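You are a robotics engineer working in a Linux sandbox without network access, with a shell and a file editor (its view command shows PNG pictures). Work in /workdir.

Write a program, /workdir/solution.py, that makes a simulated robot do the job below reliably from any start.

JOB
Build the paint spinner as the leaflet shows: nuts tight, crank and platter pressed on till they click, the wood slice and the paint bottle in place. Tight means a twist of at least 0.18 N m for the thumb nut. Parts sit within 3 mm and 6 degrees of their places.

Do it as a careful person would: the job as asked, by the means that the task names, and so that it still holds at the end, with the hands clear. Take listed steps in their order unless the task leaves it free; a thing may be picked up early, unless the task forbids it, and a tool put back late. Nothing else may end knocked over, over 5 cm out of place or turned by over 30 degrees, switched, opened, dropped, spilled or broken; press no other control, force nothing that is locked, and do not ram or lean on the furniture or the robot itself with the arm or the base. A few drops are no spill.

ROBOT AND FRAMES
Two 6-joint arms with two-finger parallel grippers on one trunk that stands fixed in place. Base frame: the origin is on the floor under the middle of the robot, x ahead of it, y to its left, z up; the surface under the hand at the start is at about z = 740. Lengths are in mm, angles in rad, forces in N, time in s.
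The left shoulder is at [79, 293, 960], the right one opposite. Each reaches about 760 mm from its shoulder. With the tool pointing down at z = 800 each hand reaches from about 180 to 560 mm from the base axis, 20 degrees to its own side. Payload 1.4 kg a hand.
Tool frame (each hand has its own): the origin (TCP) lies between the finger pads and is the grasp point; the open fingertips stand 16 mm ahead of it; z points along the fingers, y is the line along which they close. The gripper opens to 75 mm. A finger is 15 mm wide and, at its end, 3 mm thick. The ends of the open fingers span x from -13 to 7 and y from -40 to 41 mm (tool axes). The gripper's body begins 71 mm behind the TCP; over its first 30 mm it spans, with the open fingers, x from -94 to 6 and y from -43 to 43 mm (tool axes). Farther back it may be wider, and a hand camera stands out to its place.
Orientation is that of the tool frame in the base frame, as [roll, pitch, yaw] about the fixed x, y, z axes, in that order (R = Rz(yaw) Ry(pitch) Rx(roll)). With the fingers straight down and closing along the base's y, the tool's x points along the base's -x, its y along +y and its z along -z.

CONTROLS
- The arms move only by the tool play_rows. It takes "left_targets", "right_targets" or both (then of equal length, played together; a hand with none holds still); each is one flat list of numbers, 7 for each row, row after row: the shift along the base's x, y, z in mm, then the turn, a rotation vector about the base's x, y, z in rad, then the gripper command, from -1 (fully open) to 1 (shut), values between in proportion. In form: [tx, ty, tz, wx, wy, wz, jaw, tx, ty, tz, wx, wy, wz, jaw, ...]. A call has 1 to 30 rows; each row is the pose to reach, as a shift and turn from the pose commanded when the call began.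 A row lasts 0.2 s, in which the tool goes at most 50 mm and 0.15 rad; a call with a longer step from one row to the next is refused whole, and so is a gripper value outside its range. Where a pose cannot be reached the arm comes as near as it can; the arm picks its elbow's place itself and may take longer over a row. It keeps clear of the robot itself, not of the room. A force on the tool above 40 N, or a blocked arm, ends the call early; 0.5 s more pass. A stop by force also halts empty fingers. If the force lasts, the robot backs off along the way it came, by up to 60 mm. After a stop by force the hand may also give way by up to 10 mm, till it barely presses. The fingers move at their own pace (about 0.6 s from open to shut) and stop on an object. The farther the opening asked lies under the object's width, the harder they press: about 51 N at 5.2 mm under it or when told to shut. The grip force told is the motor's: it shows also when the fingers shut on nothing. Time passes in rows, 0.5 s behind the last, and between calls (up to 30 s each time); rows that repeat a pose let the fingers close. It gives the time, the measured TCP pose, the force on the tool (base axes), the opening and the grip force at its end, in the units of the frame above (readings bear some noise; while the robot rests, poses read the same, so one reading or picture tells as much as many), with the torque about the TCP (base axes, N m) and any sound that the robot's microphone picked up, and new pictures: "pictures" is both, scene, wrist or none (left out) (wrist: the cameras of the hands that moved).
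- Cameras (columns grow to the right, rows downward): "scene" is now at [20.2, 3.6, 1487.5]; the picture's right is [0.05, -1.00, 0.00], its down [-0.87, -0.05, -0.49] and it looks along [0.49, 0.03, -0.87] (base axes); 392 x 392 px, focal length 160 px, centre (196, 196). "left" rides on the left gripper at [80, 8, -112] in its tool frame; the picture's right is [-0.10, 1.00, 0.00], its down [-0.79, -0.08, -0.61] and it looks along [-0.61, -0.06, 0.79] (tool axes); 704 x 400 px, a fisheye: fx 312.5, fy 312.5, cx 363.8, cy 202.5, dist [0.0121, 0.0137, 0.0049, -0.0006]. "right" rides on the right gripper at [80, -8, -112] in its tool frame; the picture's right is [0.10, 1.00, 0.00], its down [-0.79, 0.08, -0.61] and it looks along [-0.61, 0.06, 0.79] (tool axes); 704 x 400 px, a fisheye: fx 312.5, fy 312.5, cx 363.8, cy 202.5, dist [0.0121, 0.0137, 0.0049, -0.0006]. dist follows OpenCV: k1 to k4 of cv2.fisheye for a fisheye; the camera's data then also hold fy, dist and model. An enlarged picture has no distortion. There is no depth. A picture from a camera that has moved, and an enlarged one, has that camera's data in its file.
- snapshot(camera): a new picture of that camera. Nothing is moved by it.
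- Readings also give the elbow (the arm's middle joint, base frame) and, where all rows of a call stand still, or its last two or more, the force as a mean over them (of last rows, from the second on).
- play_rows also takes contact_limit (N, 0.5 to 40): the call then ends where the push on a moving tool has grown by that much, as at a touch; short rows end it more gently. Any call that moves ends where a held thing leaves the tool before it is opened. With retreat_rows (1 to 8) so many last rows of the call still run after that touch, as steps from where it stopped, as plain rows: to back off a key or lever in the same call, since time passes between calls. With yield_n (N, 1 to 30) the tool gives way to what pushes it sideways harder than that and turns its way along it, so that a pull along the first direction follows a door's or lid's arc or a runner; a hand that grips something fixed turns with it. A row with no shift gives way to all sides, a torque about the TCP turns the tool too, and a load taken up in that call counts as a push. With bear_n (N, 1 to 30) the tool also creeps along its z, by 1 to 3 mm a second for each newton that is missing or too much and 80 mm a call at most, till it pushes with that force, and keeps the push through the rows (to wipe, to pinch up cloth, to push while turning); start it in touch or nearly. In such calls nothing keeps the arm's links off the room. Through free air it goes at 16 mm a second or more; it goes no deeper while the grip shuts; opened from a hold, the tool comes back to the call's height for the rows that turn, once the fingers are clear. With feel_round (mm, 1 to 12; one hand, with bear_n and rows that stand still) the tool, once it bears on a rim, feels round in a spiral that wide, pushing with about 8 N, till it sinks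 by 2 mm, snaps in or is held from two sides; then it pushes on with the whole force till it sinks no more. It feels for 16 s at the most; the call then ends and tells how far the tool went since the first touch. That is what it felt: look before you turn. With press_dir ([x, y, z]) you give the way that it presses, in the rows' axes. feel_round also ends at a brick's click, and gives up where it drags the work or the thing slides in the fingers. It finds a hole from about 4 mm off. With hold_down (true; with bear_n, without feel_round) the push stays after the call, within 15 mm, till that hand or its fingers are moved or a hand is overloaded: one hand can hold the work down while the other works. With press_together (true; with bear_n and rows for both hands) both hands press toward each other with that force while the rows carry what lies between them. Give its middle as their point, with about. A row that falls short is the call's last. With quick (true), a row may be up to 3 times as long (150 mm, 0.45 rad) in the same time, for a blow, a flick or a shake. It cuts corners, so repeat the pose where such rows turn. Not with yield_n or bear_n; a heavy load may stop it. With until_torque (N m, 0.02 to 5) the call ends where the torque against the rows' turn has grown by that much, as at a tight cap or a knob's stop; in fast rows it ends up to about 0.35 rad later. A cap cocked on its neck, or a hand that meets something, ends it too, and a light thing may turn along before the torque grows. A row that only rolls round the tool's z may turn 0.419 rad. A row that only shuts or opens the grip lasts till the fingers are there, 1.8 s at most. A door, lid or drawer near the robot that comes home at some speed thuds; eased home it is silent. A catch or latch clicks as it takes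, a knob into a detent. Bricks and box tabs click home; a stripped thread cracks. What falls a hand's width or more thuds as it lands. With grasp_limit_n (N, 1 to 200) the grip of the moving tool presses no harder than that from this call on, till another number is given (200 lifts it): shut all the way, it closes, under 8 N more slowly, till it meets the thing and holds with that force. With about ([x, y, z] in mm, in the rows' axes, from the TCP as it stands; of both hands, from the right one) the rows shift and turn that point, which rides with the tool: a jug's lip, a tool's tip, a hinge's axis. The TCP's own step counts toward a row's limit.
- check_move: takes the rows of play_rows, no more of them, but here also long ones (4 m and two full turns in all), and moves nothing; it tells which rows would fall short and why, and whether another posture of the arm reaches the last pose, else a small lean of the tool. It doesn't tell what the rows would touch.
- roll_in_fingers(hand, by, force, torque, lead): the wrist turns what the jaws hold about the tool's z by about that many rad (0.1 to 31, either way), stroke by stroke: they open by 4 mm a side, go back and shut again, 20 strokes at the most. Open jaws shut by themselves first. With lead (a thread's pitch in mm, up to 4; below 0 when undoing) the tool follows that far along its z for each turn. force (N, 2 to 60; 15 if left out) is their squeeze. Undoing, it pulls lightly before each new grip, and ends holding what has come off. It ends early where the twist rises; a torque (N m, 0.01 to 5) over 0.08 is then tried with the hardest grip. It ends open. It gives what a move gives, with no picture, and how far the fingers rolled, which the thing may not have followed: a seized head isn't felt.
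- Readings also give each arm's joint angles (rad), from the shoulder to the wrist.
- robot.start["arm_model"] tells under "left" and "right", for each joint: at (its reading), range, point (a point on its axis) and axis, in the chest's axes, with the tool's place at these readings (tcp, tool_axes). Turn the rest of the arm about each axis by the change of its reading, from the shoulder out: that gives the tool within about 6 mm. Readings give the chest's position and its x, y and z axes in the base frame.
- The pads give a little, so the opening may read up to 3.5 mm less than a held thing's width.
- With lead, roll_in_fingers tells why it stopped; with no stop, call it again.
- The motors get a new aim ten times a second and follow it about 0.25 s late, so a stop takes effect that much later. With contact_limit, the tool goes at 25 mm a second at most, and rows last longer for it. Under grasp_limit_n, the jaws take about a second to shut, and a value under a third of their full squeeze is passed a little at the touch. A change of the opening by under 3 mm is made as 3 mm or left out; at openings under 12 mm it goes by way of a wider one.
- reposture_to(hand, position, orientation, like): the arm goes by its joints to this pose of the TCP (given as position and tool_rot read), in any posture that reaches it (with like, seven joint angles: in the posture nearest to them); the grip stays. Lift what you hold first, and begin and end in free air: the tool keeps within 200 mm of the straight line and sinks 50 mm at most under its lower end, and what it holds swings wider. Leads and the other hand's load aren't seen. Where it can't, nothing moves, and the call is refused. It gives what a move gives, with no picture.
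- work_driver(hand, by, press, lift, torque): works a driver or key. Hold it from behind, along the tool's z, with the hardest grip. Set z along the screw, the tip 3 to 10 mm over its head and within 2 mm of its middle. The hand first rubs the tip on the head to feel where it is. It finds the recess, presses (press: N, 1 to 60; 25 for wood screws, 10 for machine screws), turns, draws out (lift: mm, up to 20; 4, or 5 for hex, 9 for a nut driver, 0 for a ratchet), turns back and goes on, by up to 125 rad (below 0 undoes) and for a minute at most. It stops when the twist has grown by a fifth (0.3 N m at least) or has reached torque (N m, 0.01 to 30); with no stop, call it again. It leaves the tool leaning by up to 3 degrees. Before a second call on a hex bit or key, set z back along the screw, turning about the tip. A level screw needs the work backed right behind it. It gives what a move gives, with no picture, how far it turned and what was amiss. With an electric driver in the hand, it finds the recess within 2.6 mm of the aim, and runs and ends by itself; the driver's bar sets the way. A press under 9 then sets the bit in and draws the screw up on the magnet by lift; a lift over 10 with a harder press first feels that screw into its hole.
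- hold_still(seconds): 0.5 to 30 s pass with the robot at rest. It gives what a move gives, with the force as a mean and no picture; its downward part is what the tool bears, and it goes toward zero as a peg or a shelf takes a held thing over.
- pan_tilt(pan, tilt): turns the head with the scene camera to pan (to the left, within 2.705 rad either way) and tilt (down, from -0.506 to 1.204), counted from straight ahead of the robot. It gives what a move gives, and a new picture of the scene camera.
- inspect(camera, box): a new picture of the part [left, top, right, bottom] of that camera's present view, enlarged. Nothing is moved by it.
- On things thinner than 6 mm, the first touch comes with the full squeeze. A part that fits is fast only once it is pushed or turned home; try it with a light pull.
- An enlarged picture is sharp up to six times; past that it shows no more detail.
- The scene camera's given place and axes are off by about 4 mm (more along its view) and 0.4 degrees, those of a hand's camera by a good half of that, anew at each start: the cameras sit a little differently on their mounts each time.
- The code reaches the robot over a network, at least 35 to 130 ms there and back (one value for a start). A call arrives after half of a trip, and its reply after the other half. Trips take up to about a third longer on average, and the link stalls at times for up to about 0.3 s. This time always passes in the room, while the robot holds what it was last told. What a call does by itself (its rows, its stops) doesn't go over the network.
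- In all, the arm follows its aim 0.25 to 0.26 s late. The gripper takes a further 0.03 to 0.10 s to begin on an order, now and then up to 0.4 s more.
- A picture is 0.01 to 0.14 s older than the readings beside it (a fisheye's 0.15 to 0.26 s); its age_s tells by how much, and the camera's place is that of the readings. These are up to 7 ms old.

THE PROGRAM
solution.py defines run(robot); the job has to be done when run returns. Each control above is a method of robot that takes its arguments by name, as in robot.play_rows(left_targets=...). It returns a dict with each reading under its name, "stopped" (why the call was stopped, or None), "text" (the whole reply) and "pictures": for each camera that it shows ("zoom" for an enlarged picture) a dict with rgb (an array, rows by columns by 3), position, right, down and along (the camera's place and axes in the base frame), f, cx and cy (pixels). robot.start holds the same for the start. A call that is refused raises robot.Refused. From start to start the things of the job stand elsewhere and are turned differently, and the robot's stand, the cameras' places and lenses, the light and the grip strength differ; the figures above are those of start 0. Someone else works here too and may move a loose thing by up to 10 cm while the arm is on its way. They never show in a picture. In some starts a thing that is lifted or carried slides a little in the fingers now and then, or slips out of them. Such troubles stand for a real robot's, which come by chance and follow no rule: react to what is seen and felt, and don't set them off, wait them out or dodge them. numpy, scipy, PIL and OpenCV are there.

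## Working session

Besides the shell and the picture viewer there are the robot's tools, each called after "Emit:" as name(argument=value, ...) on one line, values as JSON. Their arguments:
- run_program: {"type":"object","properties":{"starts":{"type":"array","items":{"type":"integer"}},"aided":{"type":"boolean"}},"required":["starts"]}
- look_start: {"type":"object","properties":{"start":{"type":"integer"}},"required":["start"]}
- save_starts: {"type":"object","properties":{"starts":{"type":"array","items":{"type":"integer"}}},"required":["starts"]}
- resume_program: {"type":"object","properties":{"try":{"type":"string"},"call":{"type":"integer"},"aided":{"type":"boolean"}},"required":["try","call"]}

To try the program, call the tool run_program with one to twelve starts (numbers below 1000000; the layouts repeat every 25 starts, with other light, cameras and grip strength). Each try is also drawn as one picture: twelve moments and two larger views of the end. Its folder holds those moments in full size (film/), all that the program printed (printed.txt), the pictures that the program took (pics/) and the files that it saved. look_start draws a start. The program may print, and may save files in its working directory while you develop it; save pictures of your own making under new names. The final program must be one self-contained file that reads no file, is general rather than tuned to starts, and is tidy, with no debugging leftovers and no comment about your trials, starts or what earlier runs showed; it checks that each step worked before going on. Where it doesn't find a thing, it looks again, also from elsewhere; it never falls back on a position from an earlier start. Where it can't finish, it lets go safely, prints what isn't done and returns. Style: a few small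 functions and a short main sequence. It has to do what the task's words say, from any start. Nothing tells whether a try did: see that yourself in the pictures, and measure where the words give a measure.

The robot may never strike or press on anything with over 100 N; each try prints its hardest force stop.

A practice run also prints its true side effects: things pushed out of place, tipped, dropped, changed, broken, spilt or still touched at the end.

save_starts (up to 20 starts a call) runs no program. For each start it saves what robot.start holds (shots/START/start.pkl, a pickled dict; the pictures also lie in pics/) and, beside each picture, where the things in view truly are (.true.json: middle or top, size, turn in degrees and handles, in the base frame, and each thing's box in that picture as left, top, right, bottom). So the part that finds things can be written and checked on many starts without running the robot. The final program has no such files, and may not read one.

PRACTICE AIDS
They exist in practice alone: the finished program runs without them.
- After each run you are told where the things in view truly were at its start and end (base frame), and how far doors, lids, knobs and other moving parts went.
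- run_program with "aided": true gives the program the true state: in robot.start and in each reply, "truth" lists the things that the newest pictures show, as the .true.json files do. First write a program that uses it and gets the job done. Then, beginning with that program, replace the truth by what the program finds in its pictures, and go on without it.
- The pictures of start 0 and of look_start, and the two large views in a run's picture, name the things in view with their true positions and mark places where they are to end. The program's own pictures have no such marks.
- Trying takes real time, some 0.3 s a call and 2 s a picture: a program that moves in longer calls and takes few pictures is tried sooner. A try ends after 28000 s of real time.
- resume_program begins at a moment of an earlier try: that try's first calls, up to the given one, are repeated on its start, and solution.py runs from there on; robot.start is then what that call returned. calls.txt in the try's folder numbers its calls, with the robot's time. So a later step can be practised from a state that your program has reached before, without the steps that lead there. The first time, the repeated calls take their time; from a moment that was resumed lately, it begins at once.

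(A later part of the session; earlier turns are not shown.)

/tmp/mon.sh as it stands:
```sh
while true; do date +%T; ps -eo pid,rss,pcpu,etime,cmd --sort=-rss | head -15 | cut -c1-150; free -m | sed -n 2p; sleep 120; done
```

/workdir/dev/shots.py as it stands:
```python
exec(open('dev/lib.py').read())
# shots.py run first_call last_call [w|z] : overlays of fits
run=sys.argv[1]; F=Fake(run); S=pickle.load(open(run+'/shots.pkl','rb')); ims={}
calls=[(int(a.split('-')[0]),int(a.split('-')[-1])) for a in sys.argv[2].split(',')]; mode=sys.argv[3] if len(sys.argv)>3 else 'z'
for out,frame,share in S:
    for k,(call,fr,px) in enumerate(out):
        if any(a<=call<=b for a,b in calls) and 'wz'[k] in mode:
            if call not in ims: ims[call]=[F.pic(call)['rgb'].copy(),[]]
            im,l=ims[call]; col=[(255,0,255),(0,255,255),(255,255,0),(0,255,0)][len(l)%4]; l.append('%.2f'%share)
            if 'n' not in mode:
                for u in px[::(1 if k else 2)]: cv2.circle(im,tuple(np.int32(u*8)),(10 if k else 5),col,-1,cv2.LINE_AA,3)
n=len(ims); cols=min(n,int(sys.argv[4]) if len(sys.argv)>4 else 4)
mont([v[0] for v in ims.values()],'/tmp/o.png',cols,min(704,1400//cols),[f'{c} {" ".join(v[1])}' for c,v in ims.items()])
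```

```bash
cd /workdir; pkill -f mon.sh; sed -n 200,217p /tmp/mon.txt; for s in 100 103 106 107 109 110 112 115; do echo "== $s"; grep -E "SETBACK|TEXT|NO FIX|FINAL" runs/018_start$s/notes.txt | cut -c1-130 | grep -v "torque grew\|snap" | uniq -f1 | head -12; done; echo; cat runs/018_start*/notes.txt | grep -E " ABSENT" | awk '{k=$3; v[k]=v[k]" "$NF} END{for(k in v) print "absent",k,v[k]}';  cat runs/018_start*/notes.txt | grep -E " SEATED" | awk '{k=$3; if(!(k in m)||$NF<m[k]) m[k]=$NF; s[k]+=$NF; n[k]++} END{for(k in m) print "seated",k,m[k],s[k]/n[k],n[k]}'
```

```text
Mem:            3984        2350        1443          13         419        1633
11:17:30
  PID   RSS %CPU     ELAPSED CMD
    1 22692  0.4    05:09:15 /process_api --firecracker-init --addr 0.0.0.0:2024 --max-ws-buffer-size 32768 --block-local-connections --log-vsock-port
== 100
  65 SETBACK the washer is not where it was
 808 SETBACK the crank does not go onto its seat
1079 SETBACK the wood slice does not go onto its seat
1103 SETBACK the base is not to be seen
1169 FINAL SURVEY the base is not to be seen
== 103
 313   TEXT stopped in row 5 (left hand): the held thing left the tool; the commanded pose is now the measured one
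 313 SETBACK stopped in row 5 (left hand): the held thing left the tool; the commanded pose is now the measured one
1217 FINAL SURVEY the base is not to be seen
== 106
1101 FINAL SURVEY the base is not to be seen
== 107
 779 SETBACK the crank is not where it was
 794 SETBACK the base is not to be seen
 860 FINAL SURVEY the base is not to be seen
== 109
 816 SETBACK no crank is to be seen
== 110
 453 SETBACK the cover does not go onto its seat
1176 FINAL SURVEY the base is not to be seen
== 112
  31   NO FIX 31
  38   NO FIX 38
  39 SETBACK the cover is not where it was
 376   NO FIX 376
 381   NO FIX 381
 581 SETBACK no thumb nut is to be seen
 861 SETBACK the crank does not go onto its seat
== 115
1135 FINAL SURVEY the base is not to be seen

absent platter  0.21 0.26 0.22 0.23 0.32 0.28
absent small  0.41 0.26 0.39 0.36 0.47 0.31 0.42 0.44
absent washer  0.00 0.25 0.00 0.64 0.00 0.92 0.00 0.32 0.00 0.31 0.00 0.37 0.00 0.20 0.00 1.00
absent medium  0.33 0.32 0.37 0.35 0.41 0.24 0.26 0.35
absent wood  0.31 0.46 0.38 0.39 0.47 0.43
seated platter 0.56 0.667778 18
seated small 0.66 0.7575 8
seated washer 0.67 0.8175 24
seated large 0.78 0.7925 8
seated thumb 0.76 0.831318 129
seated medium 0.34 0.723333 9
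seated wood 0.62 0.67 5
seated crank 0.20 0.524783 23
seated paint 0.65 0.67 5
seated cover 0.32 0.643333 9
seated splash 0.64 0.703333 6
seated sleeve 0.79 0.8425 16
```

```bash
cd /workdir; p(){ awk -v a=$2 -v b=$3 '$1>=a && $1<=b' runs/018_start$1/notes.txt | grep -v "settle\|  fix" | cut -c1-140; }; echo 100; p 100 735 880 | grep -v "see base"; echo; p 100 1015 1079 | grep -v "see base" | head -50
```

```text
100
 736   grasp [-0.9  0.2  1.2] [-0.2 -0.8  0. ] 0.58 35.00
 736  hover [ 2.8 -0.3 19.9] [-0.5 -0.9 -0.1]
 743   grasp [0.  0.  0.1] [-0.2  0.2  0. ] 0.59 35.00
 743  hover [-0.8  1.5  4. ] [0.3 0.6 0.2]
 747   grasp [0. 0. 0.] [-0.1  0.1 -0. ] 0.59 35.00
 747  hover [-1.1  0.7  4.7] [0.4 0.6 0.1]
 748   sink [-1.1 -0.6  3.5] [2.5, 2.6, 6.0]
 749   sink [-1.1 -0.5  3.2] [3.2, 1.2, 8.7]
 751   circled [1.1 2.  3.9] [2.1, 2.2, 4.6]
 756   grasp [ 0.1 -0.1 -0.1] [ 0.3  0.1 -0.2] 0.59 35.00
 756  hover [ 1.6 -1.8 25.1] [-0.4 -0.1 -0. ]
 761   grasp [-0.  -0.1  0. ] [ 0.2 -0.   0. ] 0.58 35.00
 761  hover [-0.6  0.8  6.6] [ 0.2  0.1 -0. ]
 762   sink [-0.9 -0.3  4.4] [1.5, 0.9, 4.2]
 763   sink [-0.8 -0.1  3.9] [0.7, 1.2, 8.4]
 765   circled [0.7 1.9 4.9] [1.1, 1.2, 3.3]
 770   grasp [-0.1  0.   0. ] [ 0.  -0.3  0.1] 0.59 35.00
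 770  hover [ 0.2 -0.7 23.3] [ 0.1 -0.4 -0.4]
 776   grasp [0. 0. 0.] [0.  0.1 0. ] 0.59 35.00
 776  hover [-1.1 -1.   5.9] [ 0.1  0.2 -0.2]
 777   sink [-0.5 -0.9  3.7] [0.1, 0.1, 3.2]
 778   sink [-0.4 -0.8  3.2] [0.9, 0.3, 5.7]
 780   circled [1.9 2.  4.3] [3.6, 2.9, 2.4]
 785   grasp [-0.  -0.  -0.1] [-0.  -0.1 -0. ] 0.59 35.00
 785  hover [ 0.4 -0.2 23.1] [-0.1 -0.   0. ]
 790   grasp [ 0.  0. -0.] [-0.  0.  0.] 0.59 35.00
 790  hover [0.  0.2 5.4] [0.1 0.  0.3]
 791   sink [-0.6 -0.2  3.5] [0.5, 0.8, 2.9]
 792   sink [-0.8  0.3  3.1] [0.5, 0.5, 7.2]
 794   circled [1.3 1.4 3.4] [-0.2, 0.3, 2.9]
 799   grasp [-0.1 -0.   0.1] [ 0.2 -0.3  0. ] 0.58 35.00
 799  hover [ 1.5 -1.5 22.1] [-0.2 -0.5 -0.1]
 803   grasp [ 0. -0.  0.] [-0.   0.1 -0.1] 0.58 35.00
 803  hover [-0.7 -0.4  7. ] [0.1 0.2 0.1]
 804   sink [0.3 0.4 4.3] [0.3, 0.5, 3.0]
 805   sink [0.1 0.6 3.9] [2.0, 0.9, 6.4]
 807   circled [1.3 1.9 4.9] [4.1, 2.5, 3.4]
 808 SETBACK the crank does not go onto its seat
 808 RETRY 2
 813   grasp [-0.1  0.   0.1] [-0.2 -0.  -0.1] 0.56 35.00
 820   see crank [ 0.7 -1.2  0.1] -0.02 0.56
 833 survey 7 [467.2  37.4] 67.00
 833 WORK point to push on right 0.00 1.68
 838  SEATED crank [-0. -0.  7.] 1.32 0.96 0.23
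 838 CARRY crank right 10.00 True [ 557.1 -223.7] [439.3 -16. ] 4.03
 842   see crank [ 0.5 -0.3  0.2] -0.60 0.57
 847   see crank [ 0.   0.  -0.4] 0.06 0.53
 849  width 35.00 51.00 [-0.4, -0.6, 2.0]
 852   see crank [-1.8  0.2 -0.8] -0.74 0.56
 852  picked [-1.5  0.3 -0.5] [ 0.4 -0.   0.3]
 856   grasp [-1.   0.1  1.2] [ 0.2 -0.7  0.1] 0.58 35.00
 856  hover [ 3.  -3.6 20.9] [-0.7 -1.3 -0.1]
 860   grasp [0.1 0.  0. ] [-0.3  0.4 -0. ] 0.59 35.00
 860  hover [-1.2 -1.1  5.5] [0.5 0.4 0. ]
 864   grasp [-0.2 -0.   0.1] [ 0.1 -0.2 -0. ] 0.58 35.00
 864  hover [-0.7  0.2  4.4] [ 0.2  0.1 -0.1]
 865   sink [-0.1 -0.1  3.5] [0.1, 0.6, 3.6]
 866   sink [0.1 0.1 3.1] [0.9, 0.7, 6.7]
 868   circled [ 1.4  1.5 -3.1] [1.4, 1.1, 0.4]
 873  SEATED crank [ 0.  -0.9  1.2] 0.79 -0.13 0.58
 874 CHECKPOINT 12 resume call 874
 874 WORK point to push on right 0.00 2.85
 878  SEATED crank [ 0.1 -0.4  1.4] 0.51 -0.05 0.56
 880   press [ -0.  -0. -10.] [-0.   1.1 -2.1] [-0.5 -0.   0.2] [1.1 0.3 4.8] [-0.05, 0.01, 0.0]

1015   sink [2.2 2.6 5.4] [1.9, 0.8, 2.7]
1016   sink [2.6 3.  4.2] [-1.1, -0.3, 6.0]
1018   circled [1.6 2.1 4.2] [-3.7, -3.5, 1.8]
1023   grasp [-0.2  0.   0.3] [-0.1 -0.1 -0. ] 0.70 45.80
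1023  hover [-1.2  0.7 19.6] [0.2 0.4 0.2]
1027   grasp [ 0.2  0.  -0.3] [0.1 0.1 0. ] 0.73 45.80
1027  hover [-1.2  0.9  7.6] [ 0.   0.4 -0.1]
1028   sink [1.7 2.8 5.4] [1.0, 0.2, 3.8]
1029   sink [2.2 3.1 4.8] [-0.2, -0.4, 6.1]
1031   circled [1.  3.8 5.3] [-4.2, -4.1, 0.4]
1036   grasp [-0.2  0.   0.3] [ 0.  -0.1  0.1] 0.71 45.80
1036  hover [ 0.1 -0.1 21.8] [-0.  -0.2 -0.5]
1042   grasp [ 0.3 -0.  -0.4] [-0.3  0.1 -0.5] 0.72 45.80
1042  hover [-0.4  0.8  6. ] [0.  0.4 0.9]
1043   sink [2.4 1.6 4.4] [0.1, 0.6, 3.4]
1044   sink [2.8 2.  4. ] [0.6, -0.8, 5.2]
1046   circled [0.6 2.4 3.5] [-3.3, -3.7, 2.3]
1051   grasp [-0.3  0.   0.3] [ 0.  -0.2 -0. ] 0.71 45.80
1051  hover [ 0.5 -0.8 23.8] [ 0.  -0.4 -0.1]
1057   grasp [ 0.4 -0.  -0.4] [-0.1  0.2 -0.2] 0.75 45.80
1057  hover [-1.5 -0.8  3.7] [0.  0.6 0.1]
1061   grasp [-0.   0.1 -0.1] [-0. -0. -0.] 0.74 45.80
1061  hover [-1.4 -0.5  5. ] [ 0.1  0.5 -0.2]
1062   sink [2.1 1.9 3.6] [1.8, 0.3, 5.3]
1063   sink [2.4 2.2 3.2] [0.3, 0.1, 7.1]
1065   circled [1.5 1.3 3.3] [-2.7, -3.3, 2.8]
1070   grasp [-0.3 -0.   0.5] [ 0.1 -0.2  0.1] 0.72 45.80
1070  hover [-0.4 -0.7 20.7] [-0.1 -0.1  0.1]
1074   grasp [ 0.3 -0.  -0.3] [0.1 0.2 0.2] 0.72 45.80
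1074  hover [-0.4 -0.1  8.6] [ 0.1  0.1 -0.5]
1075   sink [1.3 1.2 5.3] [-0.2, -0.7, 1.1]
1076   sink [2.5 2.6 4. ] [0.2, -0.5, 5.2]
1078   circled [1.3 1.7 4.1] [-4.0, -3.4, 1.1]
1079 SETBACK the wood slice does not go onto its seat
1079 RETRY 2
```

```bash
cd /workdir; python3 dev/shots.py runs/018_start100 842,847,852,860,873,838 z 3; cp /tmp/o.png /tmp/o1.png; python3 dev/shots.py runs/018_start100 842,847,852,860,873,838 zn 3; cat dev/fitshape.py
```

```text
exec(open('dev/lib.py').read())
import re
def groups(runs,name,maxn=8):
    """zoom views of a thing at rest on the table"""
    G=[]
    for r in runs:
        F=Fake(r); S=pickle.load(open(r+'/shots.pkl','rb'))
        calls=[int(l.split()[0]) for l in open(r+'/notes.txt') if re.match(r'\s*\d+\s+see '+name,l)]
        for out,frame,share in S:
            if out[-1][0] in calls and len(out)==2 and abs(frame[2,3]-TABLE_Z)<2:
                i=out[-1][0]; v=View(F.pic(i)); side=F.log[i][1]['camera']
                st=[e[2] for e in F.log[:i] if 'left_position' in e[2]][-1]
                if st[side+'_gripper_force']>10: continue
                v.frame=out[-1][1]; T=v.frame@inv(pickle.load(open(r+'/ckpt.pkl','rb'))[0]['arms'][side=='right']['mount'])
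                for sg in (1,-1):
                    sec=finger_sections(st[side+'_width'],sg)
                    for p in zip(sec,sec[1:]): v.hide(apply(T,np.vstack(p)),int(v.focal/130))
                G.append([v,frame])
    return G[::max(1,len(G)//maxn)][:maxn]
def fit(G,make,p,turns=(0,),rounds=(0.6,0.3,0.15)):
    def score(p,upd=False):
        sh=make(**p); o=[]
        for g in G:
            f,s=refine([g[0]],sh,g[1],NEAR_TABLE,(),(0.6,0.5)); o.append(s)
            if upd: g[1]=f
        return np.mean(o)
    sh=make(**p)
    for g in G:
        g[1]=search(g[0],sh,g[1],1,turns)[1]; g[1]=refine([g[0]],sh,g[1],NEAR_TABLE)[0]
    best=score(p,True); print(best)
    for d in rounds:
        for k in p:
            for sg in (1,-1):
                moved=False
                while True:
                    q=dict(p); q[k]+=sg*d; s=score(q)
                    if s>best+0.001: best,p,moved=s,q,True
                    else: break
                if moved: break
        best=score(p,True); print('%.3f'%best,{k:round(v,2) for k,v in p.items()},flush=True)
    sh=make(**p)
    mont([draw(g[0],sh,g[1]) for g in G],'/tmp/o_%s.png'%make.__name__,4,350,['']*len(G))
    return p
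```

View /tmp/o1.png

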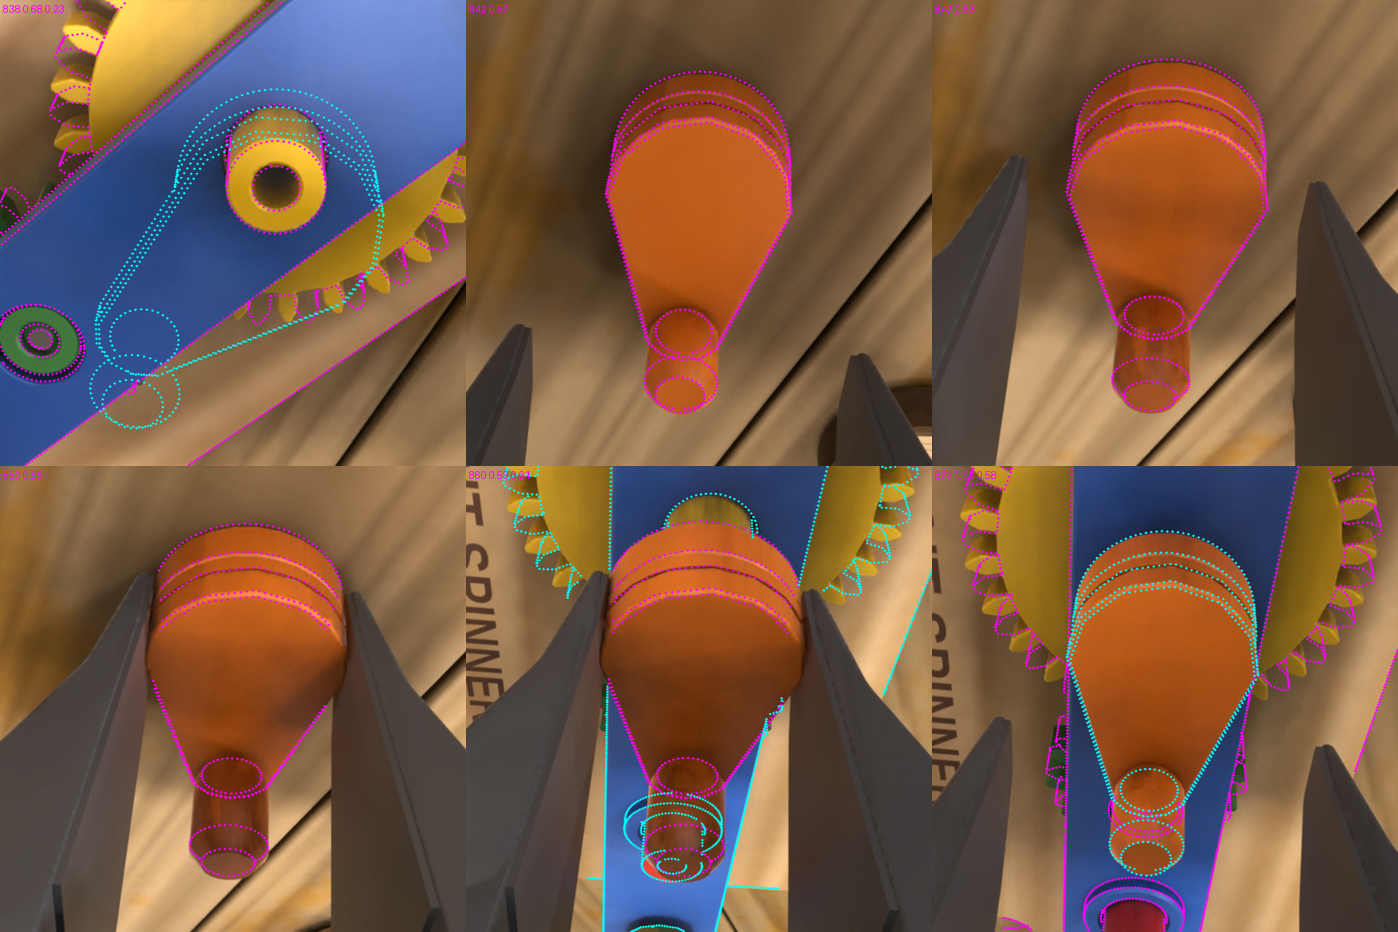

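View /tmp/o.png

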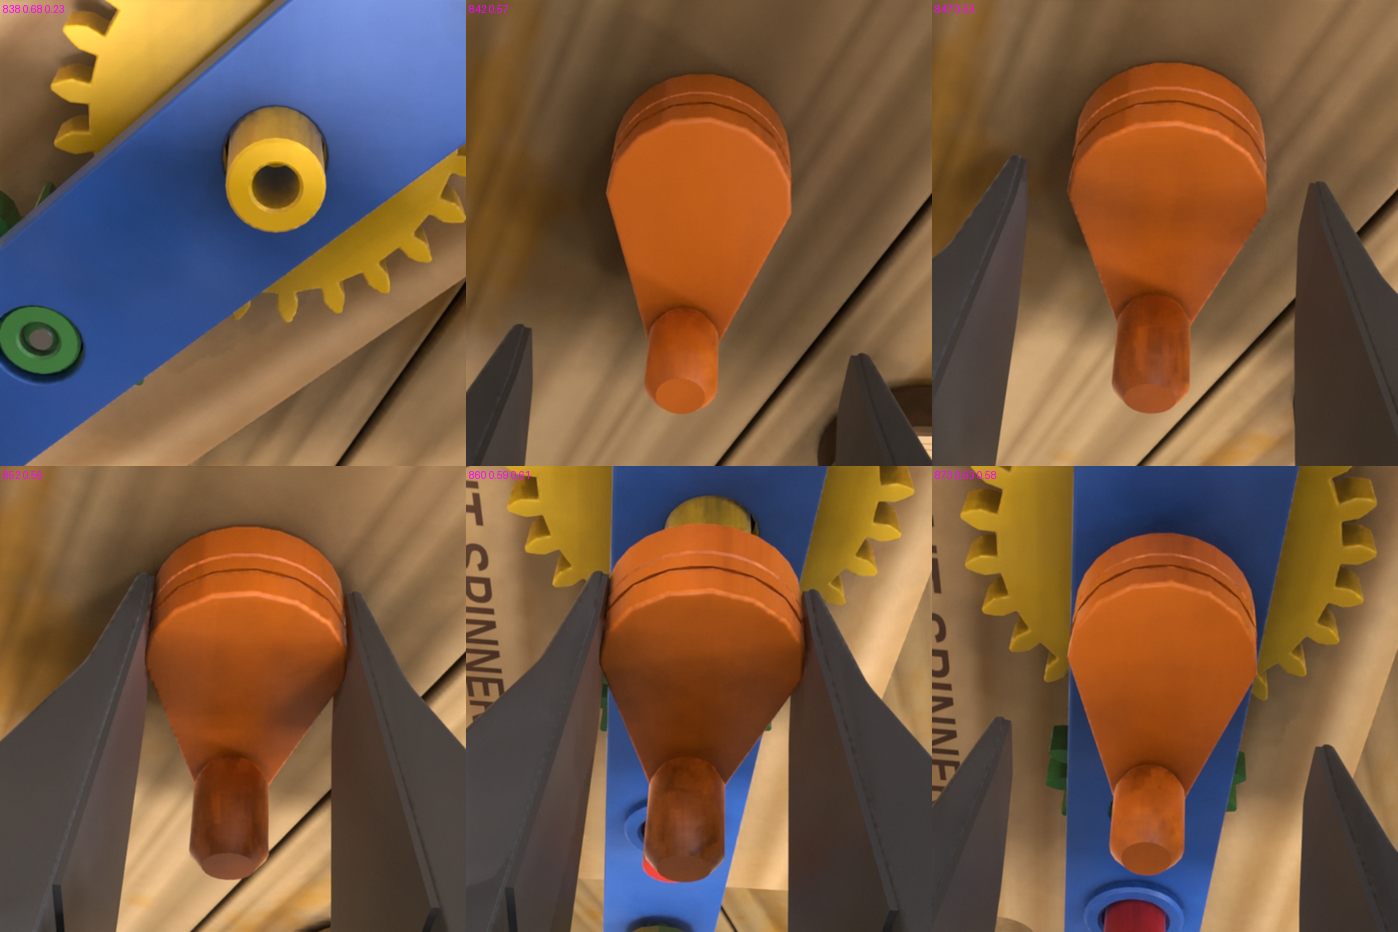

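```bash
cd /workdir; cat > dev/sinks.py <<'EOF'
import sys,re,glob,collections
import numpy as np
num=lambda s:[float(x) for x in re.findall(r'-?\d+\.?\d*',s)]
R=collections.defaultdict(list); G=collections.defaultdict(list)
for f in sorted(sum((glob.glob(a+'/notes.txt') for a in sys.argv[1:]),[])):
    kind=None; seq=''; first=False
    def flush():
        if kind and seq: R[kind].append(f.split('start')[1].split('/')[0]+arm+':'+seq)
    for l in open(f):
        m=re.match(r'\s*\d+ CARRY (.*) (left|right) ([\d.]+)',l)
        if m: flush(); kind=m[1]; arm=m[2][0]+str(int(float(m[3]))); seq=''; last=''; first=True
        t=l.split()
        if len(t)<2: continue
        if t[1]=='grasp' and first: G[kind].append(num(l)[1:8]); first=False
        if t[1]=='hover': last='h'
        if t[1]=='sink' and last=='h': seq+='s'; last='s'
        if t[1]=='circled': seq+='c'
        if t[1]=='peck': seq+='p'
        if t[1]=='SETBACK' and seq: seq+='!'
    flush()
for k,v in R.items(): print(k,' '.join(v))
np.set_printoptions(precision=2,suppress=True)
for k,v in G.items(): print(k,np.median(v,0),np.abs(np.array(v)-np.median(v,0)).max(0))
EOF
python3 dev/sinks.py 'runs/018*'
```

```text
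washer 100l0:s 100l30:s 100l30:s 103l0:s 103l10:s 103l0:scs 106l0:s 106l0:s 106l0:s 107l0:s 107l0:s 107l10:s 109l0:s 109r0:s 109l20:s 110l0:s 110l20:s 110r0:s 112l0:s 112l12:s 112l30:s 115l0:s 115l0:s 115l30:s
large gear 100l0:s 103l0:s 106l0:s 107l0:s 109l0:s 110l0:s 112l0:s 115l0:s
medium gear 100l0:s 103l12:s 106l0:s 107l20:s 109l0:scs 110l0:s 112l20:s 115l0:s
small gear 100l0:s 103l20:s 106l12:s 107l10:s 109l20:s 110l10:s 112l30:s 115l30:s
sleeve 100r0:s 100l0:sc 103l0:s 103r0:s 106l0:scs 106l0:scs 107l0:scs 107r0:s 109l0:scs 109r0:s 110l0:s 110l30:s 112l30:s 112l39:s 115l0:s 115l0:s
cover 100l0:s 103r0:scscscsc 106l0:s 107l0:scc 109r0:s 110l0:scscscscsc! 110l10:scs 112r0:scs 115l0:s
thumb nut 100r0:s 100l30:s 103r30:s 103r30:s 106l0:sc 106r0:sc 107r30:s 107r0:s 109r12:s 109r0:s!!!!!!! 110l0:s 110r12:s 112r20:sc! 112r0:s 115l0:s 115r12:sc
crank 100r10:scscscscsc! 100r10:sc 103l0:scs 106l0:scsc 110r30:sc 112l10:scscscscsc! 112l10:scscscscsc! 112l20:scscscscsc! 112l10:scscscscsc! 112r20:sc 115l0:scscscscsc
splash guard 100r20:s 103r30:scscs 106r10:s 110r10:s 112r10:sc 115r20:scsc
platter 100r30:s 103r0:s 106r0:scscs 110r10:scscscscs 112r10:scs 115l10:scscs
wood slice 100r30:scscscscsc!!!!!!! 103r0:s 106r30:s 110r10:s 112r0:s 115r30:sc
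paint bottle 103r30:s 106r30:s 110r30:s 112r30:s 115r30:scsc
washer [-0.25  0.    0.45  0.    0.05  0.    0.82] [0.65 0.1  0.85 0.7  0.75 0.2  0.1 ]
large gear [-0.1   0.    0.1   0.1   0.1  -0.1   0.77] [0.2  0.1  0.1  0.2  0.2  3.5  0.03]
medium gear [0.   0.   0.1  0.1  0.1  0.1  0.76] [0.7  0.2  4.   0.9  2.8  3.3  0.03]
small gear [-0.1   0.    0.15  0.    0.    0.    0.77] [0.1  0.1  0.25 0.2  0.2  0.1  0.04]
sleeve [-0.1   0.    0.1   0.    0.    0.    0.89] [0.7  0.2  1.   0.4  0.4  0.2  0.21]
cover [-0.1   0.1   0.2   0.    0.    0.    0.76] [1.   0.1  1.8  0.8  1.3  0.1  0.31]
thumb nut [-0.1   0.    0.2  -0.1   0.    0.1   0.86] [0.7  0.2  0.9  0.4  1.6  0.7  0.08]
crank [-0.6   0.    0.7   0.   -0.5   0.    0.58] [1.7  0.2  0.8  0.9  0.6  4.7  0.07]
splash guard [ 0.   0.   0.   0.   0.  -0.1  0.6] [1.7  0.3  3.9  1.   1.9  0.5  0.06]
platter [-0.3   0.    0.4   0.   -0.4  -0.2   0.64] [0.5  0.2  0.6  0.3  0.2  0.7  0.11]
wood slice [ 0.25 -0.1  -0.45 -0.1   0.05  0.1   0.69] [0.35 0.1  0.25 0.8  2.65 0.7  0.02]
paint bottle [ 0.1   0.   -0.3   0.2  -0.1   0.5   0.61] [1.3  0.1  0.4  0.3  1.3  0.7  0.05]
```

```bash
cd /workdir; p(){ awk -v a=$2 -v b=$3 '$1>=a && $1<=b' runs/018_start$1/notes.txt | grep -v "settle\|  fix" | cut -c1-140; }; echo 112; p 112 770 1270 | grep -E "CARRY|circled|sink|picked|SETB" | head -60; echo 110; p 110 360 520 | grep -E "CARRY|circled|sink|picked|SETB|hover|SEATED"
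```

```text
112
 785  picked [-3.1  0.2 -1.1] [-0.1  0.1 -0.8]
 801   sink [-0.3 -0.   4.8] [0.7, -1.2, 3.1]
 802   sink [-0.3 -0.9  4.1] [0.3, -1.1, 7.9]
 804   circled [ 0.7 -2.8  5. ] [2.0, -1.7, 2.7]
 818   sink [-0.4 -0.1  4.9] [-0.1, -1.4, 2.5]
 819   sink [-0.2 -0.6  4.1] [3.9, -2.0, 7.3]
 821   circled [ 0.2 -3.2  5.1] [3.2, -2.2, 3.9]
 831   sink [ 0.  -0.3  4.8] [-0.1, -0.4, 1.5]
 832   sink [ 0.7 -0.7  4.1] [0.8, -1.6, 6.9]
 834   circled [ 0.  -3.1  5.2] [1.0, -0.9, 1.7]
 844   sink [ 0.4 -0.9  4.8] [2.2, -1.2, 3.3]
 845   sink [ 0.7 -1.3  4.4] [0.1, -1.2, 6.5]
 847   circled [ 0.8 -3.   5.2] [3.4, -2.4, 3.1]
 857   sink [-0.4 -0.4  4.6] [-1.1, 0.6, 1.9]
 858   sink [ 0.1 -0.7  4. ] [0.1, -0.4, 5.8]
 860   circled [-0.5 -3.   4.9] [-1.3, 0.6, 3.1]
 861 SETBACK the crank does not go onto its seat
 891 CARRY crank left 10.00 True [ 335.7 -118.6] [468.2  23.5] 3.44
 905  picked [-1.4  0.3  0.8] [ 0.5 -0.1  0.5]
 915   sink [0.  0.2 4.6] [0.0, -0.3, 1.3]
 916   sink [ 0.3 -0.9  4. ] [1.9, -0.8, 6.7]
 918   circled [ 0.1 -1.7  4.6] [0.2, 0.0, 2.9]
 928   sink [-0.6  0.1  4.7] [-2.3, 1.0, 1.9]
 929   sink [-0.5 -0.2  4.2] [0.6, -0.8, 6.7]
 931   circled [ 0.9 -3.4  4.9] [1.1, -1.1, 3.2]
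 943   sink [ 0.4 -0.3  3.6] [-0.7, -0.9, 3.6]
 944   sink [ 0.5 -0.3  3.1] [0.6, -0.4, 6.0]
 946   circled [ 0.8 -2.   4.2] [1.1, -0.9, 1.7]
 957   sink [-0.4 -0.4  4.9] [2.4, -1.1, 3.5]
 958   sink [-0.2 -0.1  4.3] [2.8, -0.7, 8.1]
 960   circled [ 0.3 -1.9  5.4] [4.0, -3.2, 3.3]
 970   sink [-0.4 -0.1  4.9] [0.8, -1.6, 4.3]
 971   sink [-0.5 -0.3  4.4] [2.9, -2.1, 7.6]
 973   circled [-0.8 -3.5  5.5] [2.8, -2.0, 2.7]
 974 SETBACK the crank does not go onto its seat
1004 CARRY crank left 20.00 True [ 335.3 -117.2] [468.2  23.4] 3.67
1018  picked [-1.4  0.2  1. ] [0.2 0.4 0.1]
1031   sink [ 0.6 -0.5  4.7] [-0.5, 0.2, 0.9]
1032   sink [ 0.8 -0.7  3.6] [1.0, -0.1, 7.0]
1034   circled [ 0.4 -3.2  4.6] [-1.2, 0.5, 3.2]
1046   sink [0.4 0.7 4.7] [-0.7, 0.1, 1.7]
1047   sink [ 0.7 -0.2  4.2] [0.1, -0.3, 6.9]
1049   circled [ 1.7 -2.6  5.4] [3.4, -1.4, 2.3]
1060   sink [0.  0.8 4.8] [-4.0, 2.1, 1.4]
1061   sink [ 1.1 -0.3  4.2] [-1.0, 0.9, 6.0]
1063   circled [ 0.4 -2.   5.2] [0.7, -0.1, 3.3]
1073   sink [ 1.  -1.   5.5] [0.2, -0.5, 1.7]
1074   sink [ 1.1 -1.1  4.8] [0.5, -0.7, 7.6]
1076   circled [-0.  -2.5  5.8] [3.1, -1.4, 3.2]
1089   sink [ 0.8 -1.   4.4] [0.6, -0.2, 2.6]
1090   sink [ 1.  -1.1  3.8] [1.5, -0.2, 7.0]
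1092   circled [ 2.  -2.7  4.9] [3.1, -1.1, 3.7]
1093 SETBACK the crank does not go onto its seat
1123 CARRY crank left 10.00 True [ 335.3 -118.2] [468.3  23.3] 4.84
1138  picked [-0.   0.3  0. ] [ 0.5  0.2 -0.1]
1147   sink [1.7 0.  4.9] [0.0, -1.2, 3.5]
1148   sink [1.6 0.1 4. ] [0.2, 0.2, 7.3]
1150   circled [ 2.3 -0.7  5.2] [-0.2, -0.3, 1.4]
1160   sink [ 0.9 -0.5  4.8] [2.9, -1.2, 4.6]
1161   sink [ 1.  -0.4  4.2] [0.6, -0.5, 7.6]
110
 362  SEATED sleeve [ 0.2 -0.2 -0.4] 0.39 -2.78 0.87
 363 CARRY cover left 0.00 True [282.3 -36.9] [446.8  29.7] 1.79
 377  picked [-1.  -0.1 -0.9] [-0.1 -0.2 -0.1]
 381  hover [-0.1 -2.2 22.3] [-0.1 -0.9  0. ]
 388  hover [0.4 0.5 5.1] [-0.6 -0.3 -0.1]
 389   sink [ 1.5 -1.7 23.5] [2.3, -2.2, 1.8]
 390   sink [ 1.2 -1.2 22.6] [-1.3, 0.7, 4.6]
 392   circled [ 1.1 -0.5 23.7] [3.2, -1.7, 2.3]
 397  hover [ 1.8 -1.1 21.8] [ 0.8 -0.2  0. ]
 402  hover [ 1.1 -0.   6.3] [ 0.5 -0.2  0. ]
 403   sink [ 0.  -0.8 23.1] [-0.9, 1.2, 2.1]
 404   sink [ 0.1 -0.9 22.6] [-0.1, -0.3, 4.9]
 406   circled [ 0.5 -2.2 22.9] [3.0, -1.7, 2.7]
 411  hover [-3.1 -2.6 16.3] [-1.2  0.2  0.3]
 415  hover [-1.2 -0.6  5.6] [-0.5 -0.1  0.3]
 416   sink [-0.2  0.3 23.1] [2.8, -0.9, 4.6]
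 417   sink [ 0.4  0.8 21. ] [2.4, 0.0, 6.7]
 418   sink [ 0.4  0.8 20.8] [0.4, -2.0, 6.6]
 420   circled [ 1.9 -0.5 21.8] [4.8, -3.3, 2.9]
 425  hover [ 0.2 -1.  21.4] [-0.9 -2.5 -0.3]
 430  hover [-0.6  0.3  5.5] [-0.2 -0.4  0.2]
 431   sink [ 0.2  0.3 22.3] [1.3, -1.1, 5.3]
 432   sink [-0.   0.2 21.5] [1.8, -1.0, 6.4]
 434   circled [ 1.2 -0.9 22.7] [3.7, -2.7, 2.4]
 439  hover [ 1.6 -0.8 22.4] [ 0.  -0.3 -0.1]
 444  hover [ 0.3 -1.5  5.2] [ 0.1  0.  -0.2]
 448  hover [ 1.  -0.1  6.8] [ 0.1  0.  -0.1]
 449   sink [ 0.9  0.2 21.9] [3.6, -3.2, 5.1]
 450   sink [ 1.2  0.7 20. ] [2.8, -3.2, 6.1]
 452   circled [ 2.2 -0.4 21. ] [4.6, -4.4, 2.8]
 453 SETBACK the cover does not go onto its seat
 483  SEATED cover [ 0.3 -0.5  9.7] 1.20 0.16 0.32
 483 CARRY cover left 10.00 True [268.4  43. ] [447.4  29.4] 2.21
 500  picked [ 0.6  0.1 -0.6] [ 0.2 -0.2 -0.1]
 504  hover [ 0.2 -0.5 22.9] [-0.1 -0.3  0.2]
 508  hover [-0.3  0.5  7.9] [ 0.4 -0.1 -0. ]
 509   sink [ 0.6 -1.  23.3] [0.9, 0.5, 3.4]
 510   sink [ 0.3 -1.3 22.8] [1.4, -0.7, 8.9]
 512   circled [ 1.7 -2.  23.4] [0.9, -1.6, 2.5]
 517  hover [-1.8 -2.5 18.1] [-0.   0.5  0.2]
```

```bash
cd /workdir; python3 - <<'EOF'
import re,glob
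num=lambda s:[float(x) for x in re.findall(r'-?\d+\.?\d*',s)]
for f in sorted(glob.glob('runs/018*/notes.txt')):
    for l in open(f):
        if 'CARRY' in l: c=l.split('CARRY')[1][:34]
        if '  grasp' in l:
            v=num(l)
            if (v[1]**2+v[3]**2)**.5>1.9 or max(map(abs,v[4:7]))>1.8: print(f[14:17],c,l.strip())
EOF
p(){ awk -v a=$2 -v b=$3 '$1>=a && $1<=b' runs/018_start$1/notes.txt | grep -v "settle" | cut -c1-140; }; p 103 295 360; p 112 0 75
```

```text
103  large gear left 0.00 True [481.9  283   grasp [-0.  -0.   0.2] [ 0.1  0.1 -3.2] 0.77 16.00
103  medium gear left 12.00 True [561. 354   grasp [-0.7  0.  -0.1] [-0.8 -2.7  3. ] 0.76 16.40
103  cover right 0.00 True [ 379.5 -44 534   grasp [ 0.4 -0.1 -0.4] [ 0.5  3.5 -0.1] 0.76 41.20
103  cover right 0.00 True [ 379.5 -44 547   grasp [ 0.4 -0.1 -0.3] [ 0.3  3.7 -0.1] 0.78 41.20
103  crank left 0.00 True [377.7 210.  969   grasp [1.1 0.1 0.1] [-0.  -0.1 -4.7] 0.59 34.80
106  thumb nut left 0.00 True [277.2 - 499   grasp [-0.6  0.  -0.2] [-0.2 -0.1  3.1] 0.82 23.30
110  cover left 0.00 True [282.3 -36.9 425   grasp [-0.  -0.2  0.7] [ 1.1 -2.5  0.2] 0.51 41.00
112  large gear left 0.00 True [433.   216   grasp [-0.2 -0.1  0.1] [ 0.3 -0.  -3.6] 0.79 16.00
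112  thumb nut right 20.00 True [ 421. 436   grasp [ 0.5  0.  -0. ] [-0.8 -0.4 -2. ] 0.86 23.60
112  wood slice right 0.00 True [ 370. 1443   grasp [ 0.  -0.2 -0.4] [ 0.7 -2.6  0.4] 0.68 46.00
115  medium gear left 0.00 True [503.9 261   grasp [-0.5 -0.2  4.1] [ 0.5 -1.4  3.4] 0.77 15.60
115  splash guard right 20.00 True [54 877   grasp [-1.7 -0.   3.9] [ 0.6 -1.9  0.4] 0.54 1.90
 295   fix 295 ((295), 299) [-13.2  -0.3   0.2] [-2.5  0.   1.7]
 296   see base [ 0.1 -0.  -0.1] -0.01 0.72
 296  SEATED large gear [ 0.2 -0.  -0.5] 0.19 0.08 0.80
 296  ABSENT medium gear [ 0.1 -0.1 12.4] 0.32
 297 CHECKPOINT 4 resume call 297
 297 CARRY medium gear left 20.00 True [560.5 171.1] [432.4 -18.2] 3.74
 300   fix 300 ((255), 262) [-14.8  -0.1   1.4] [-2.4  0.1  1.4]
 301   see medium gear [0.1 0.  0.3] -0.00 0.75
 306   fix 306 ((259), 271) [-14.8  -0.1   1.5] [-2.4  0.   1.4]
 307   see medium gear [0.1 0.  0.1] -0.02 0.76
 309  width 15.60 54.20 [-3.9, 0.5, 1.3]
 311   fix 311 ((252), 270) [-15.    0.3   1.4] [-2.4 -0.   1.5]
 312   see medium gear [0.1 1.5 0.2] -1.02 0.75
 312  picked [-0.5  0.2 -0.7] [0.4 0.2 1.3]
 313   TEXT stopped in row 5 (left hand): the held thing left the tool; the commanded pose is now the measured one
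 313 SETBACK stopped in row 5 (left hand): the held thing left the tool; the commanded pose is now the measured one
 313 RETRY 2
 327 survey 14 [428.2 -11.5] -96.72
 327 WORK point to push on right 0.00 1.03
 331   fix 331 ((327), 329) [13.8  1.2 -7. ] [ 4.8 -2.3  2.8]
 332   see base [-0.2  0.2 -0.4] -0.03 0.72
 332  SEATED medium gear [-0.1 -0.1 20.1] 1.53 -12.54 0.34
 332  ABSENT small gear [ 0.  -0.1  1.2] 0.26
 332 CARRY medium gear left 12.00 True [561.7 173.4] [432.3 -18.3] 4.00
 338   fix 338 ((300), 304) [-14.3   0.6   0.6] [-2.4 -0.   1.9]
 339   see medium gear [-0.2  0.   0.3] 0.15 0.78
 343   fix 343 ((296), 301) [-14.5   0.5   0.6] [-2.4  0.   1.8]
 344   see medium gear [ 0. -0.  0.] 0.00 0.77
 346  width 16.80 54.10 [-0.9, 0.7, 2.2]
 348   fix 348 ((304), 310) [-14.7  -0.3   0.8] [-2.4 -0.   1.7]
 349   see medium gear [ 0.9 -0.2 -0.2] -0.40 0.77
 349  picked [-0.8  0.  -0.5] [-0.1 -0.6  0.4]
 353   fix 353 ((298), 301) [-13.1   1.9   0.4] [-2.9 -0.1  1.8]
 354   grasp [-0.7  0.  -0.1] [-0.8 -2.7  3. ] 0.76 16.40
 354   see base [ 0.  -0.   0.5] -0.01 0.75
 354  hover [ 6.3 -2.1 21. ] [ 0.1 -2.7 10.2]
 358   fix 358 ((302), 305) [-13.8   1.2  -0.3] [-2.9 -0.1  1.7]
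 359   grasp [-0. -0.  0.] [ 0.  -0.2  0.1] 0.76 16.40
 359   see base [ 0.  -0.1 -0.1] 0.02 0.75
 359  hover [-0.5  0.8  4.6] [ 0.1 -0.2 -0.4]
 360   sink [-0.2  1.3  8.3] [-1.6, 1.1, -0.2]
  13 start error left [ 3.6  6.1 -2.4] [ 0.8 -2.6  1.8]
  13 start error right [ 4.3  0.5 -0.3] [ 0.9 -0.7 -3. ]
  13 scene error 2 0.73 [ 0.6 -0.3]
  13 CARRY cover left 0.00 False [389.2 -19.9] [340.   0.] 8.38
  17   fix 17 ((81), 84) [10.4  7.8 -3.5] [ 1.3 -1.2  2. ]
  18   see cover [-11.9  -6.6   0.3] -0.02 0.53
  22   fix 22 ((71), 74) [11.8  8.3 -3.2] [ 1.4 -1.1  1.9]
  23   see cover [0.2 0.1 0.1] 0.04 0.49
  25  width 41.20 59.80 [-0.6, 1.8, 1.4]
  27   fix 27 ((70), 74) [12.1  8.5 -3.3] [ 1.5 -0.9  2. ]
  28   see cover [-0.3  0.   0.2] -0.02 0.45
  28  picked [-1.3  0.2 -1.9] [ 0.1 -0.4  0. ]
  31   NO FIX 31
  32   grasp [ 0.1  0.  -0.1] [0.2 0.1 0. ] 0.45 41.20
  38   NO FIX 38
  39   see cover [ 0.4 -1.6  1.4] -0.21 0.37
  39 SETBACK the cover is not where it was
  39 RETRY 2
  54 survey 17 [521.6 -13.9] -83.05
  54 CARRY base right 20.00 False [521.6 -13.9] [471.6 -33.9] 1.76
  58   fix 58 ((295), 305) [ 5.6 -1.3 -1. ] [ 1.3 -0.6 -3. ]
  59   see base [-0.2  0.2  0.2] -0.09 0.73
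  63   fix 63 ((261), 277) [ 5.9 -1.9 -1. ] [ 1.3 -0.5 -3.1]
  64   see base [ 0.2 -0.1  0.1] 0.02 0.70
  66  width 7.20 59.70 [1.1, -0.2, 3.7]
  68   fix 68 ((248), 251) [ 6.3 -2.  -1.1] [ 1.4 -0.5 -3.1]
  69   see base [ 0.   0.1 -0. ] 0.01 0.72
  69  picked [-0.6  0.3 -1.5] [ 0.1 -0.2 -0.1]
```

```bash
cd /workdir; python3 dev/shots.py runs/018_start112 17-18,27-32,38-39 wz 4; grep "  fix" runs/018_start112/notes.txt | grep -n "" | awk 'NR<40 {print}' | cut -c1-90 | tail -30;  p(){ awk -v a=$2 -v b=$3 '$1>=a && $1<=b' runs/018_start$1/notes.txt | grep -v "settle" | cut -c1-140; }; p 112 370 400
```

```text
10: 109   fix 109 ((348), 359) [5.2 6.2 0.4] [ 0.7 -1.5  1.7]
11: 114   fix 114 ((322), 337) [5.1 6.1 0.6] [ 0.7 -1.5  1.7]
12: 118   fix 118 ((339), 359) [ 8.5  7.5 -1.8] [ 1.2 -0.7  1.9]
13: 124   fix 124 ((335), 350) [ 9.1  8.3 -2.2] [ 1.3 -0.7  2. ]
14: 132   fix 132 ((361), 370) [ 9.2  8.2 -2.8] [ 1.3 -0.7  2. ]
15: 137   fix 137 ((334), 337) [4.3 5.5 0.6] [ 0.3 -2.2  1.9]
16: 142   fix 142 ((377), 381) [4.6 4.3 0.5] [ 0.3 -2.2  1.6]
17: 147   fix 147 ((381), 385) [4.8 3.7 0.7] [ 0.3 -2.1  1.6]
18: 151   fix 151 ((358), 372) [ 9.3  6.6 -1.7] [ 1.6 -0.6  1.7]
19: 157   fix 157 ((316), 328) [ 9.7  8.  -2.6] [ 1.5 -0.6  1.9]
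20: 165   fix 165 ((298), 313) [10.2  8.4 -2.8] [ 1.6 -0.6  1.9]
21: 170   fix 170 ((270), 287) [ 5.5  6.4 -1.1] [ 1.  -1.   1.5]
22: 175   fix 175 ((193), 215) [ 5.2  6.8 -0.5] [ 1.  -1.1  1.4]
23: 180   fix 180 ((145), 157) [ 5.3  7.8 -0.7] [ 0.9 -1.2  1.6]
24: 184   fix 184 ((251), 264) [ 9.4  9.1 -4.1] [ 1.2 -0.7  1.6]
25: 188   fix 188 ((305), 308) [10.5  9.5 -3.9] [ 1.3 -0.7  1.6]
26: 196   fix 196 ((253), 257) [10.6  9.4 -5.2] [ 1.4 -0.7  1.5]
27: 201   fix 201 ((309), 315) [ 4.3  5.3 -0.4] [ 0.8 -1.8  1.9]
28: 206   fix 206 ((334), 344) [ 4.1  5.  -0. ] [ 0.8 -2.1  1.9]
29: 211   fix 211 ((313), 326) [ 4.4  4.9 -0.1] [ 0.8 -2.   1.9]
30: 215   fix 215 ((313), 317) [ 7.9  6.1 -1.8] [ 1.3 -0.6  1.8]
31: 219   fix 219 ((317), 332) [ 9.2  8.6 -2. ] [ 1.3 -0.6  2.1]
32: 223   fix 223 ((310), 321) [ 9.1  8.3 -2. ] [ 1.2 -0.6  2.1]
33: 230   fix 230 ((310), 321) [ 8.6  7.2 -2.5] [ 1.3 -0.6  2. ]
34: 235   fix 235 ((298), 308) [ 5.2  6.9 -0.8] [ 1.  -1.3  1.8]
35: 240   fix 240 ((251), 262) [ 5.4  7.  -0.8] [ 1.  -1.4  1.8]
36: 245   fix 245 ((251), 269) [ 5.4  6.6 -0.7] [ 1.  -1.5  1.7]
37: 249   fix 249 ((250), 256) [ 9.   7.5 -3.4] [ 1.2 -0.8  1.8]
38: 253   fix 253 ((287), 295) [ 9.2  7.7 -3.4] [ 1.2 -0.9  1.8]
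39: 260   fix 260 ((264), 271) [ 9.8  7.6 -4.3] [ 1.3 -1.   1.8]
 371   fix 371 ((45), 45) [ 5.8 -1.  -0.2] [ 1.2 -0.7 -3.3]
 372   see cover [-3.7  4.   1.7] -1.58 0.50
 376   NO FIX 376
 377   see cover [ 0.2 -0.9  2. ] -0.01 0.54
 379  width 41.20 60.00 [1.5, 0.1, 1.6]
 381   NO FIX 381
 382   see cover [-2.4 -0.7  1.4] -0.05 0.54
 382  picked [-0.5  0.3 -3.8] [0.1 0.4 0.2]
 385   fix 385 ((331), 338) [ 4.  -0.  -1.2] [ 1.1 -0.5 -2.8]
 386   grasp [ 0.9  0.1 -1.6] [0.8 1.3 0. ] 0.73 41.20
 386   see base [-1.2 -0.5  0.7] 0.12 0.73
 386  hover [-0.5 -1.3 16.8] [ 0.5 -1.3  0.5]
 391   fix 391 ((314), 324) [ 4.1  0.4 -1.9] [ 1.1 -0.5 -2.8]
 392   grasp [ 0.7 -0.2 -0.9] [-0.5  0.4 -0.1] 0.76 41.20
 392   see base [-0.   0.1 -0.1] -0.02 0.72
 392  hover [ 1.1 -0.5  5.1] [-0.9 -0.7  0.1]
 393   sink [ 0.7  0.1 22.9] [4.1, 3.5, 3.5]
 394   sink [ 1.2 -0.2 22.1] [2.0, 2.4, 6.0]
 396   circled [ 0.1  1.5 22.9] [2.0, 2.3, 2.5]
 400   fix 400 ((323), 332) [ 4.5 -0.1 -1.1] [ 1.2 -0.5 -2.8]
```

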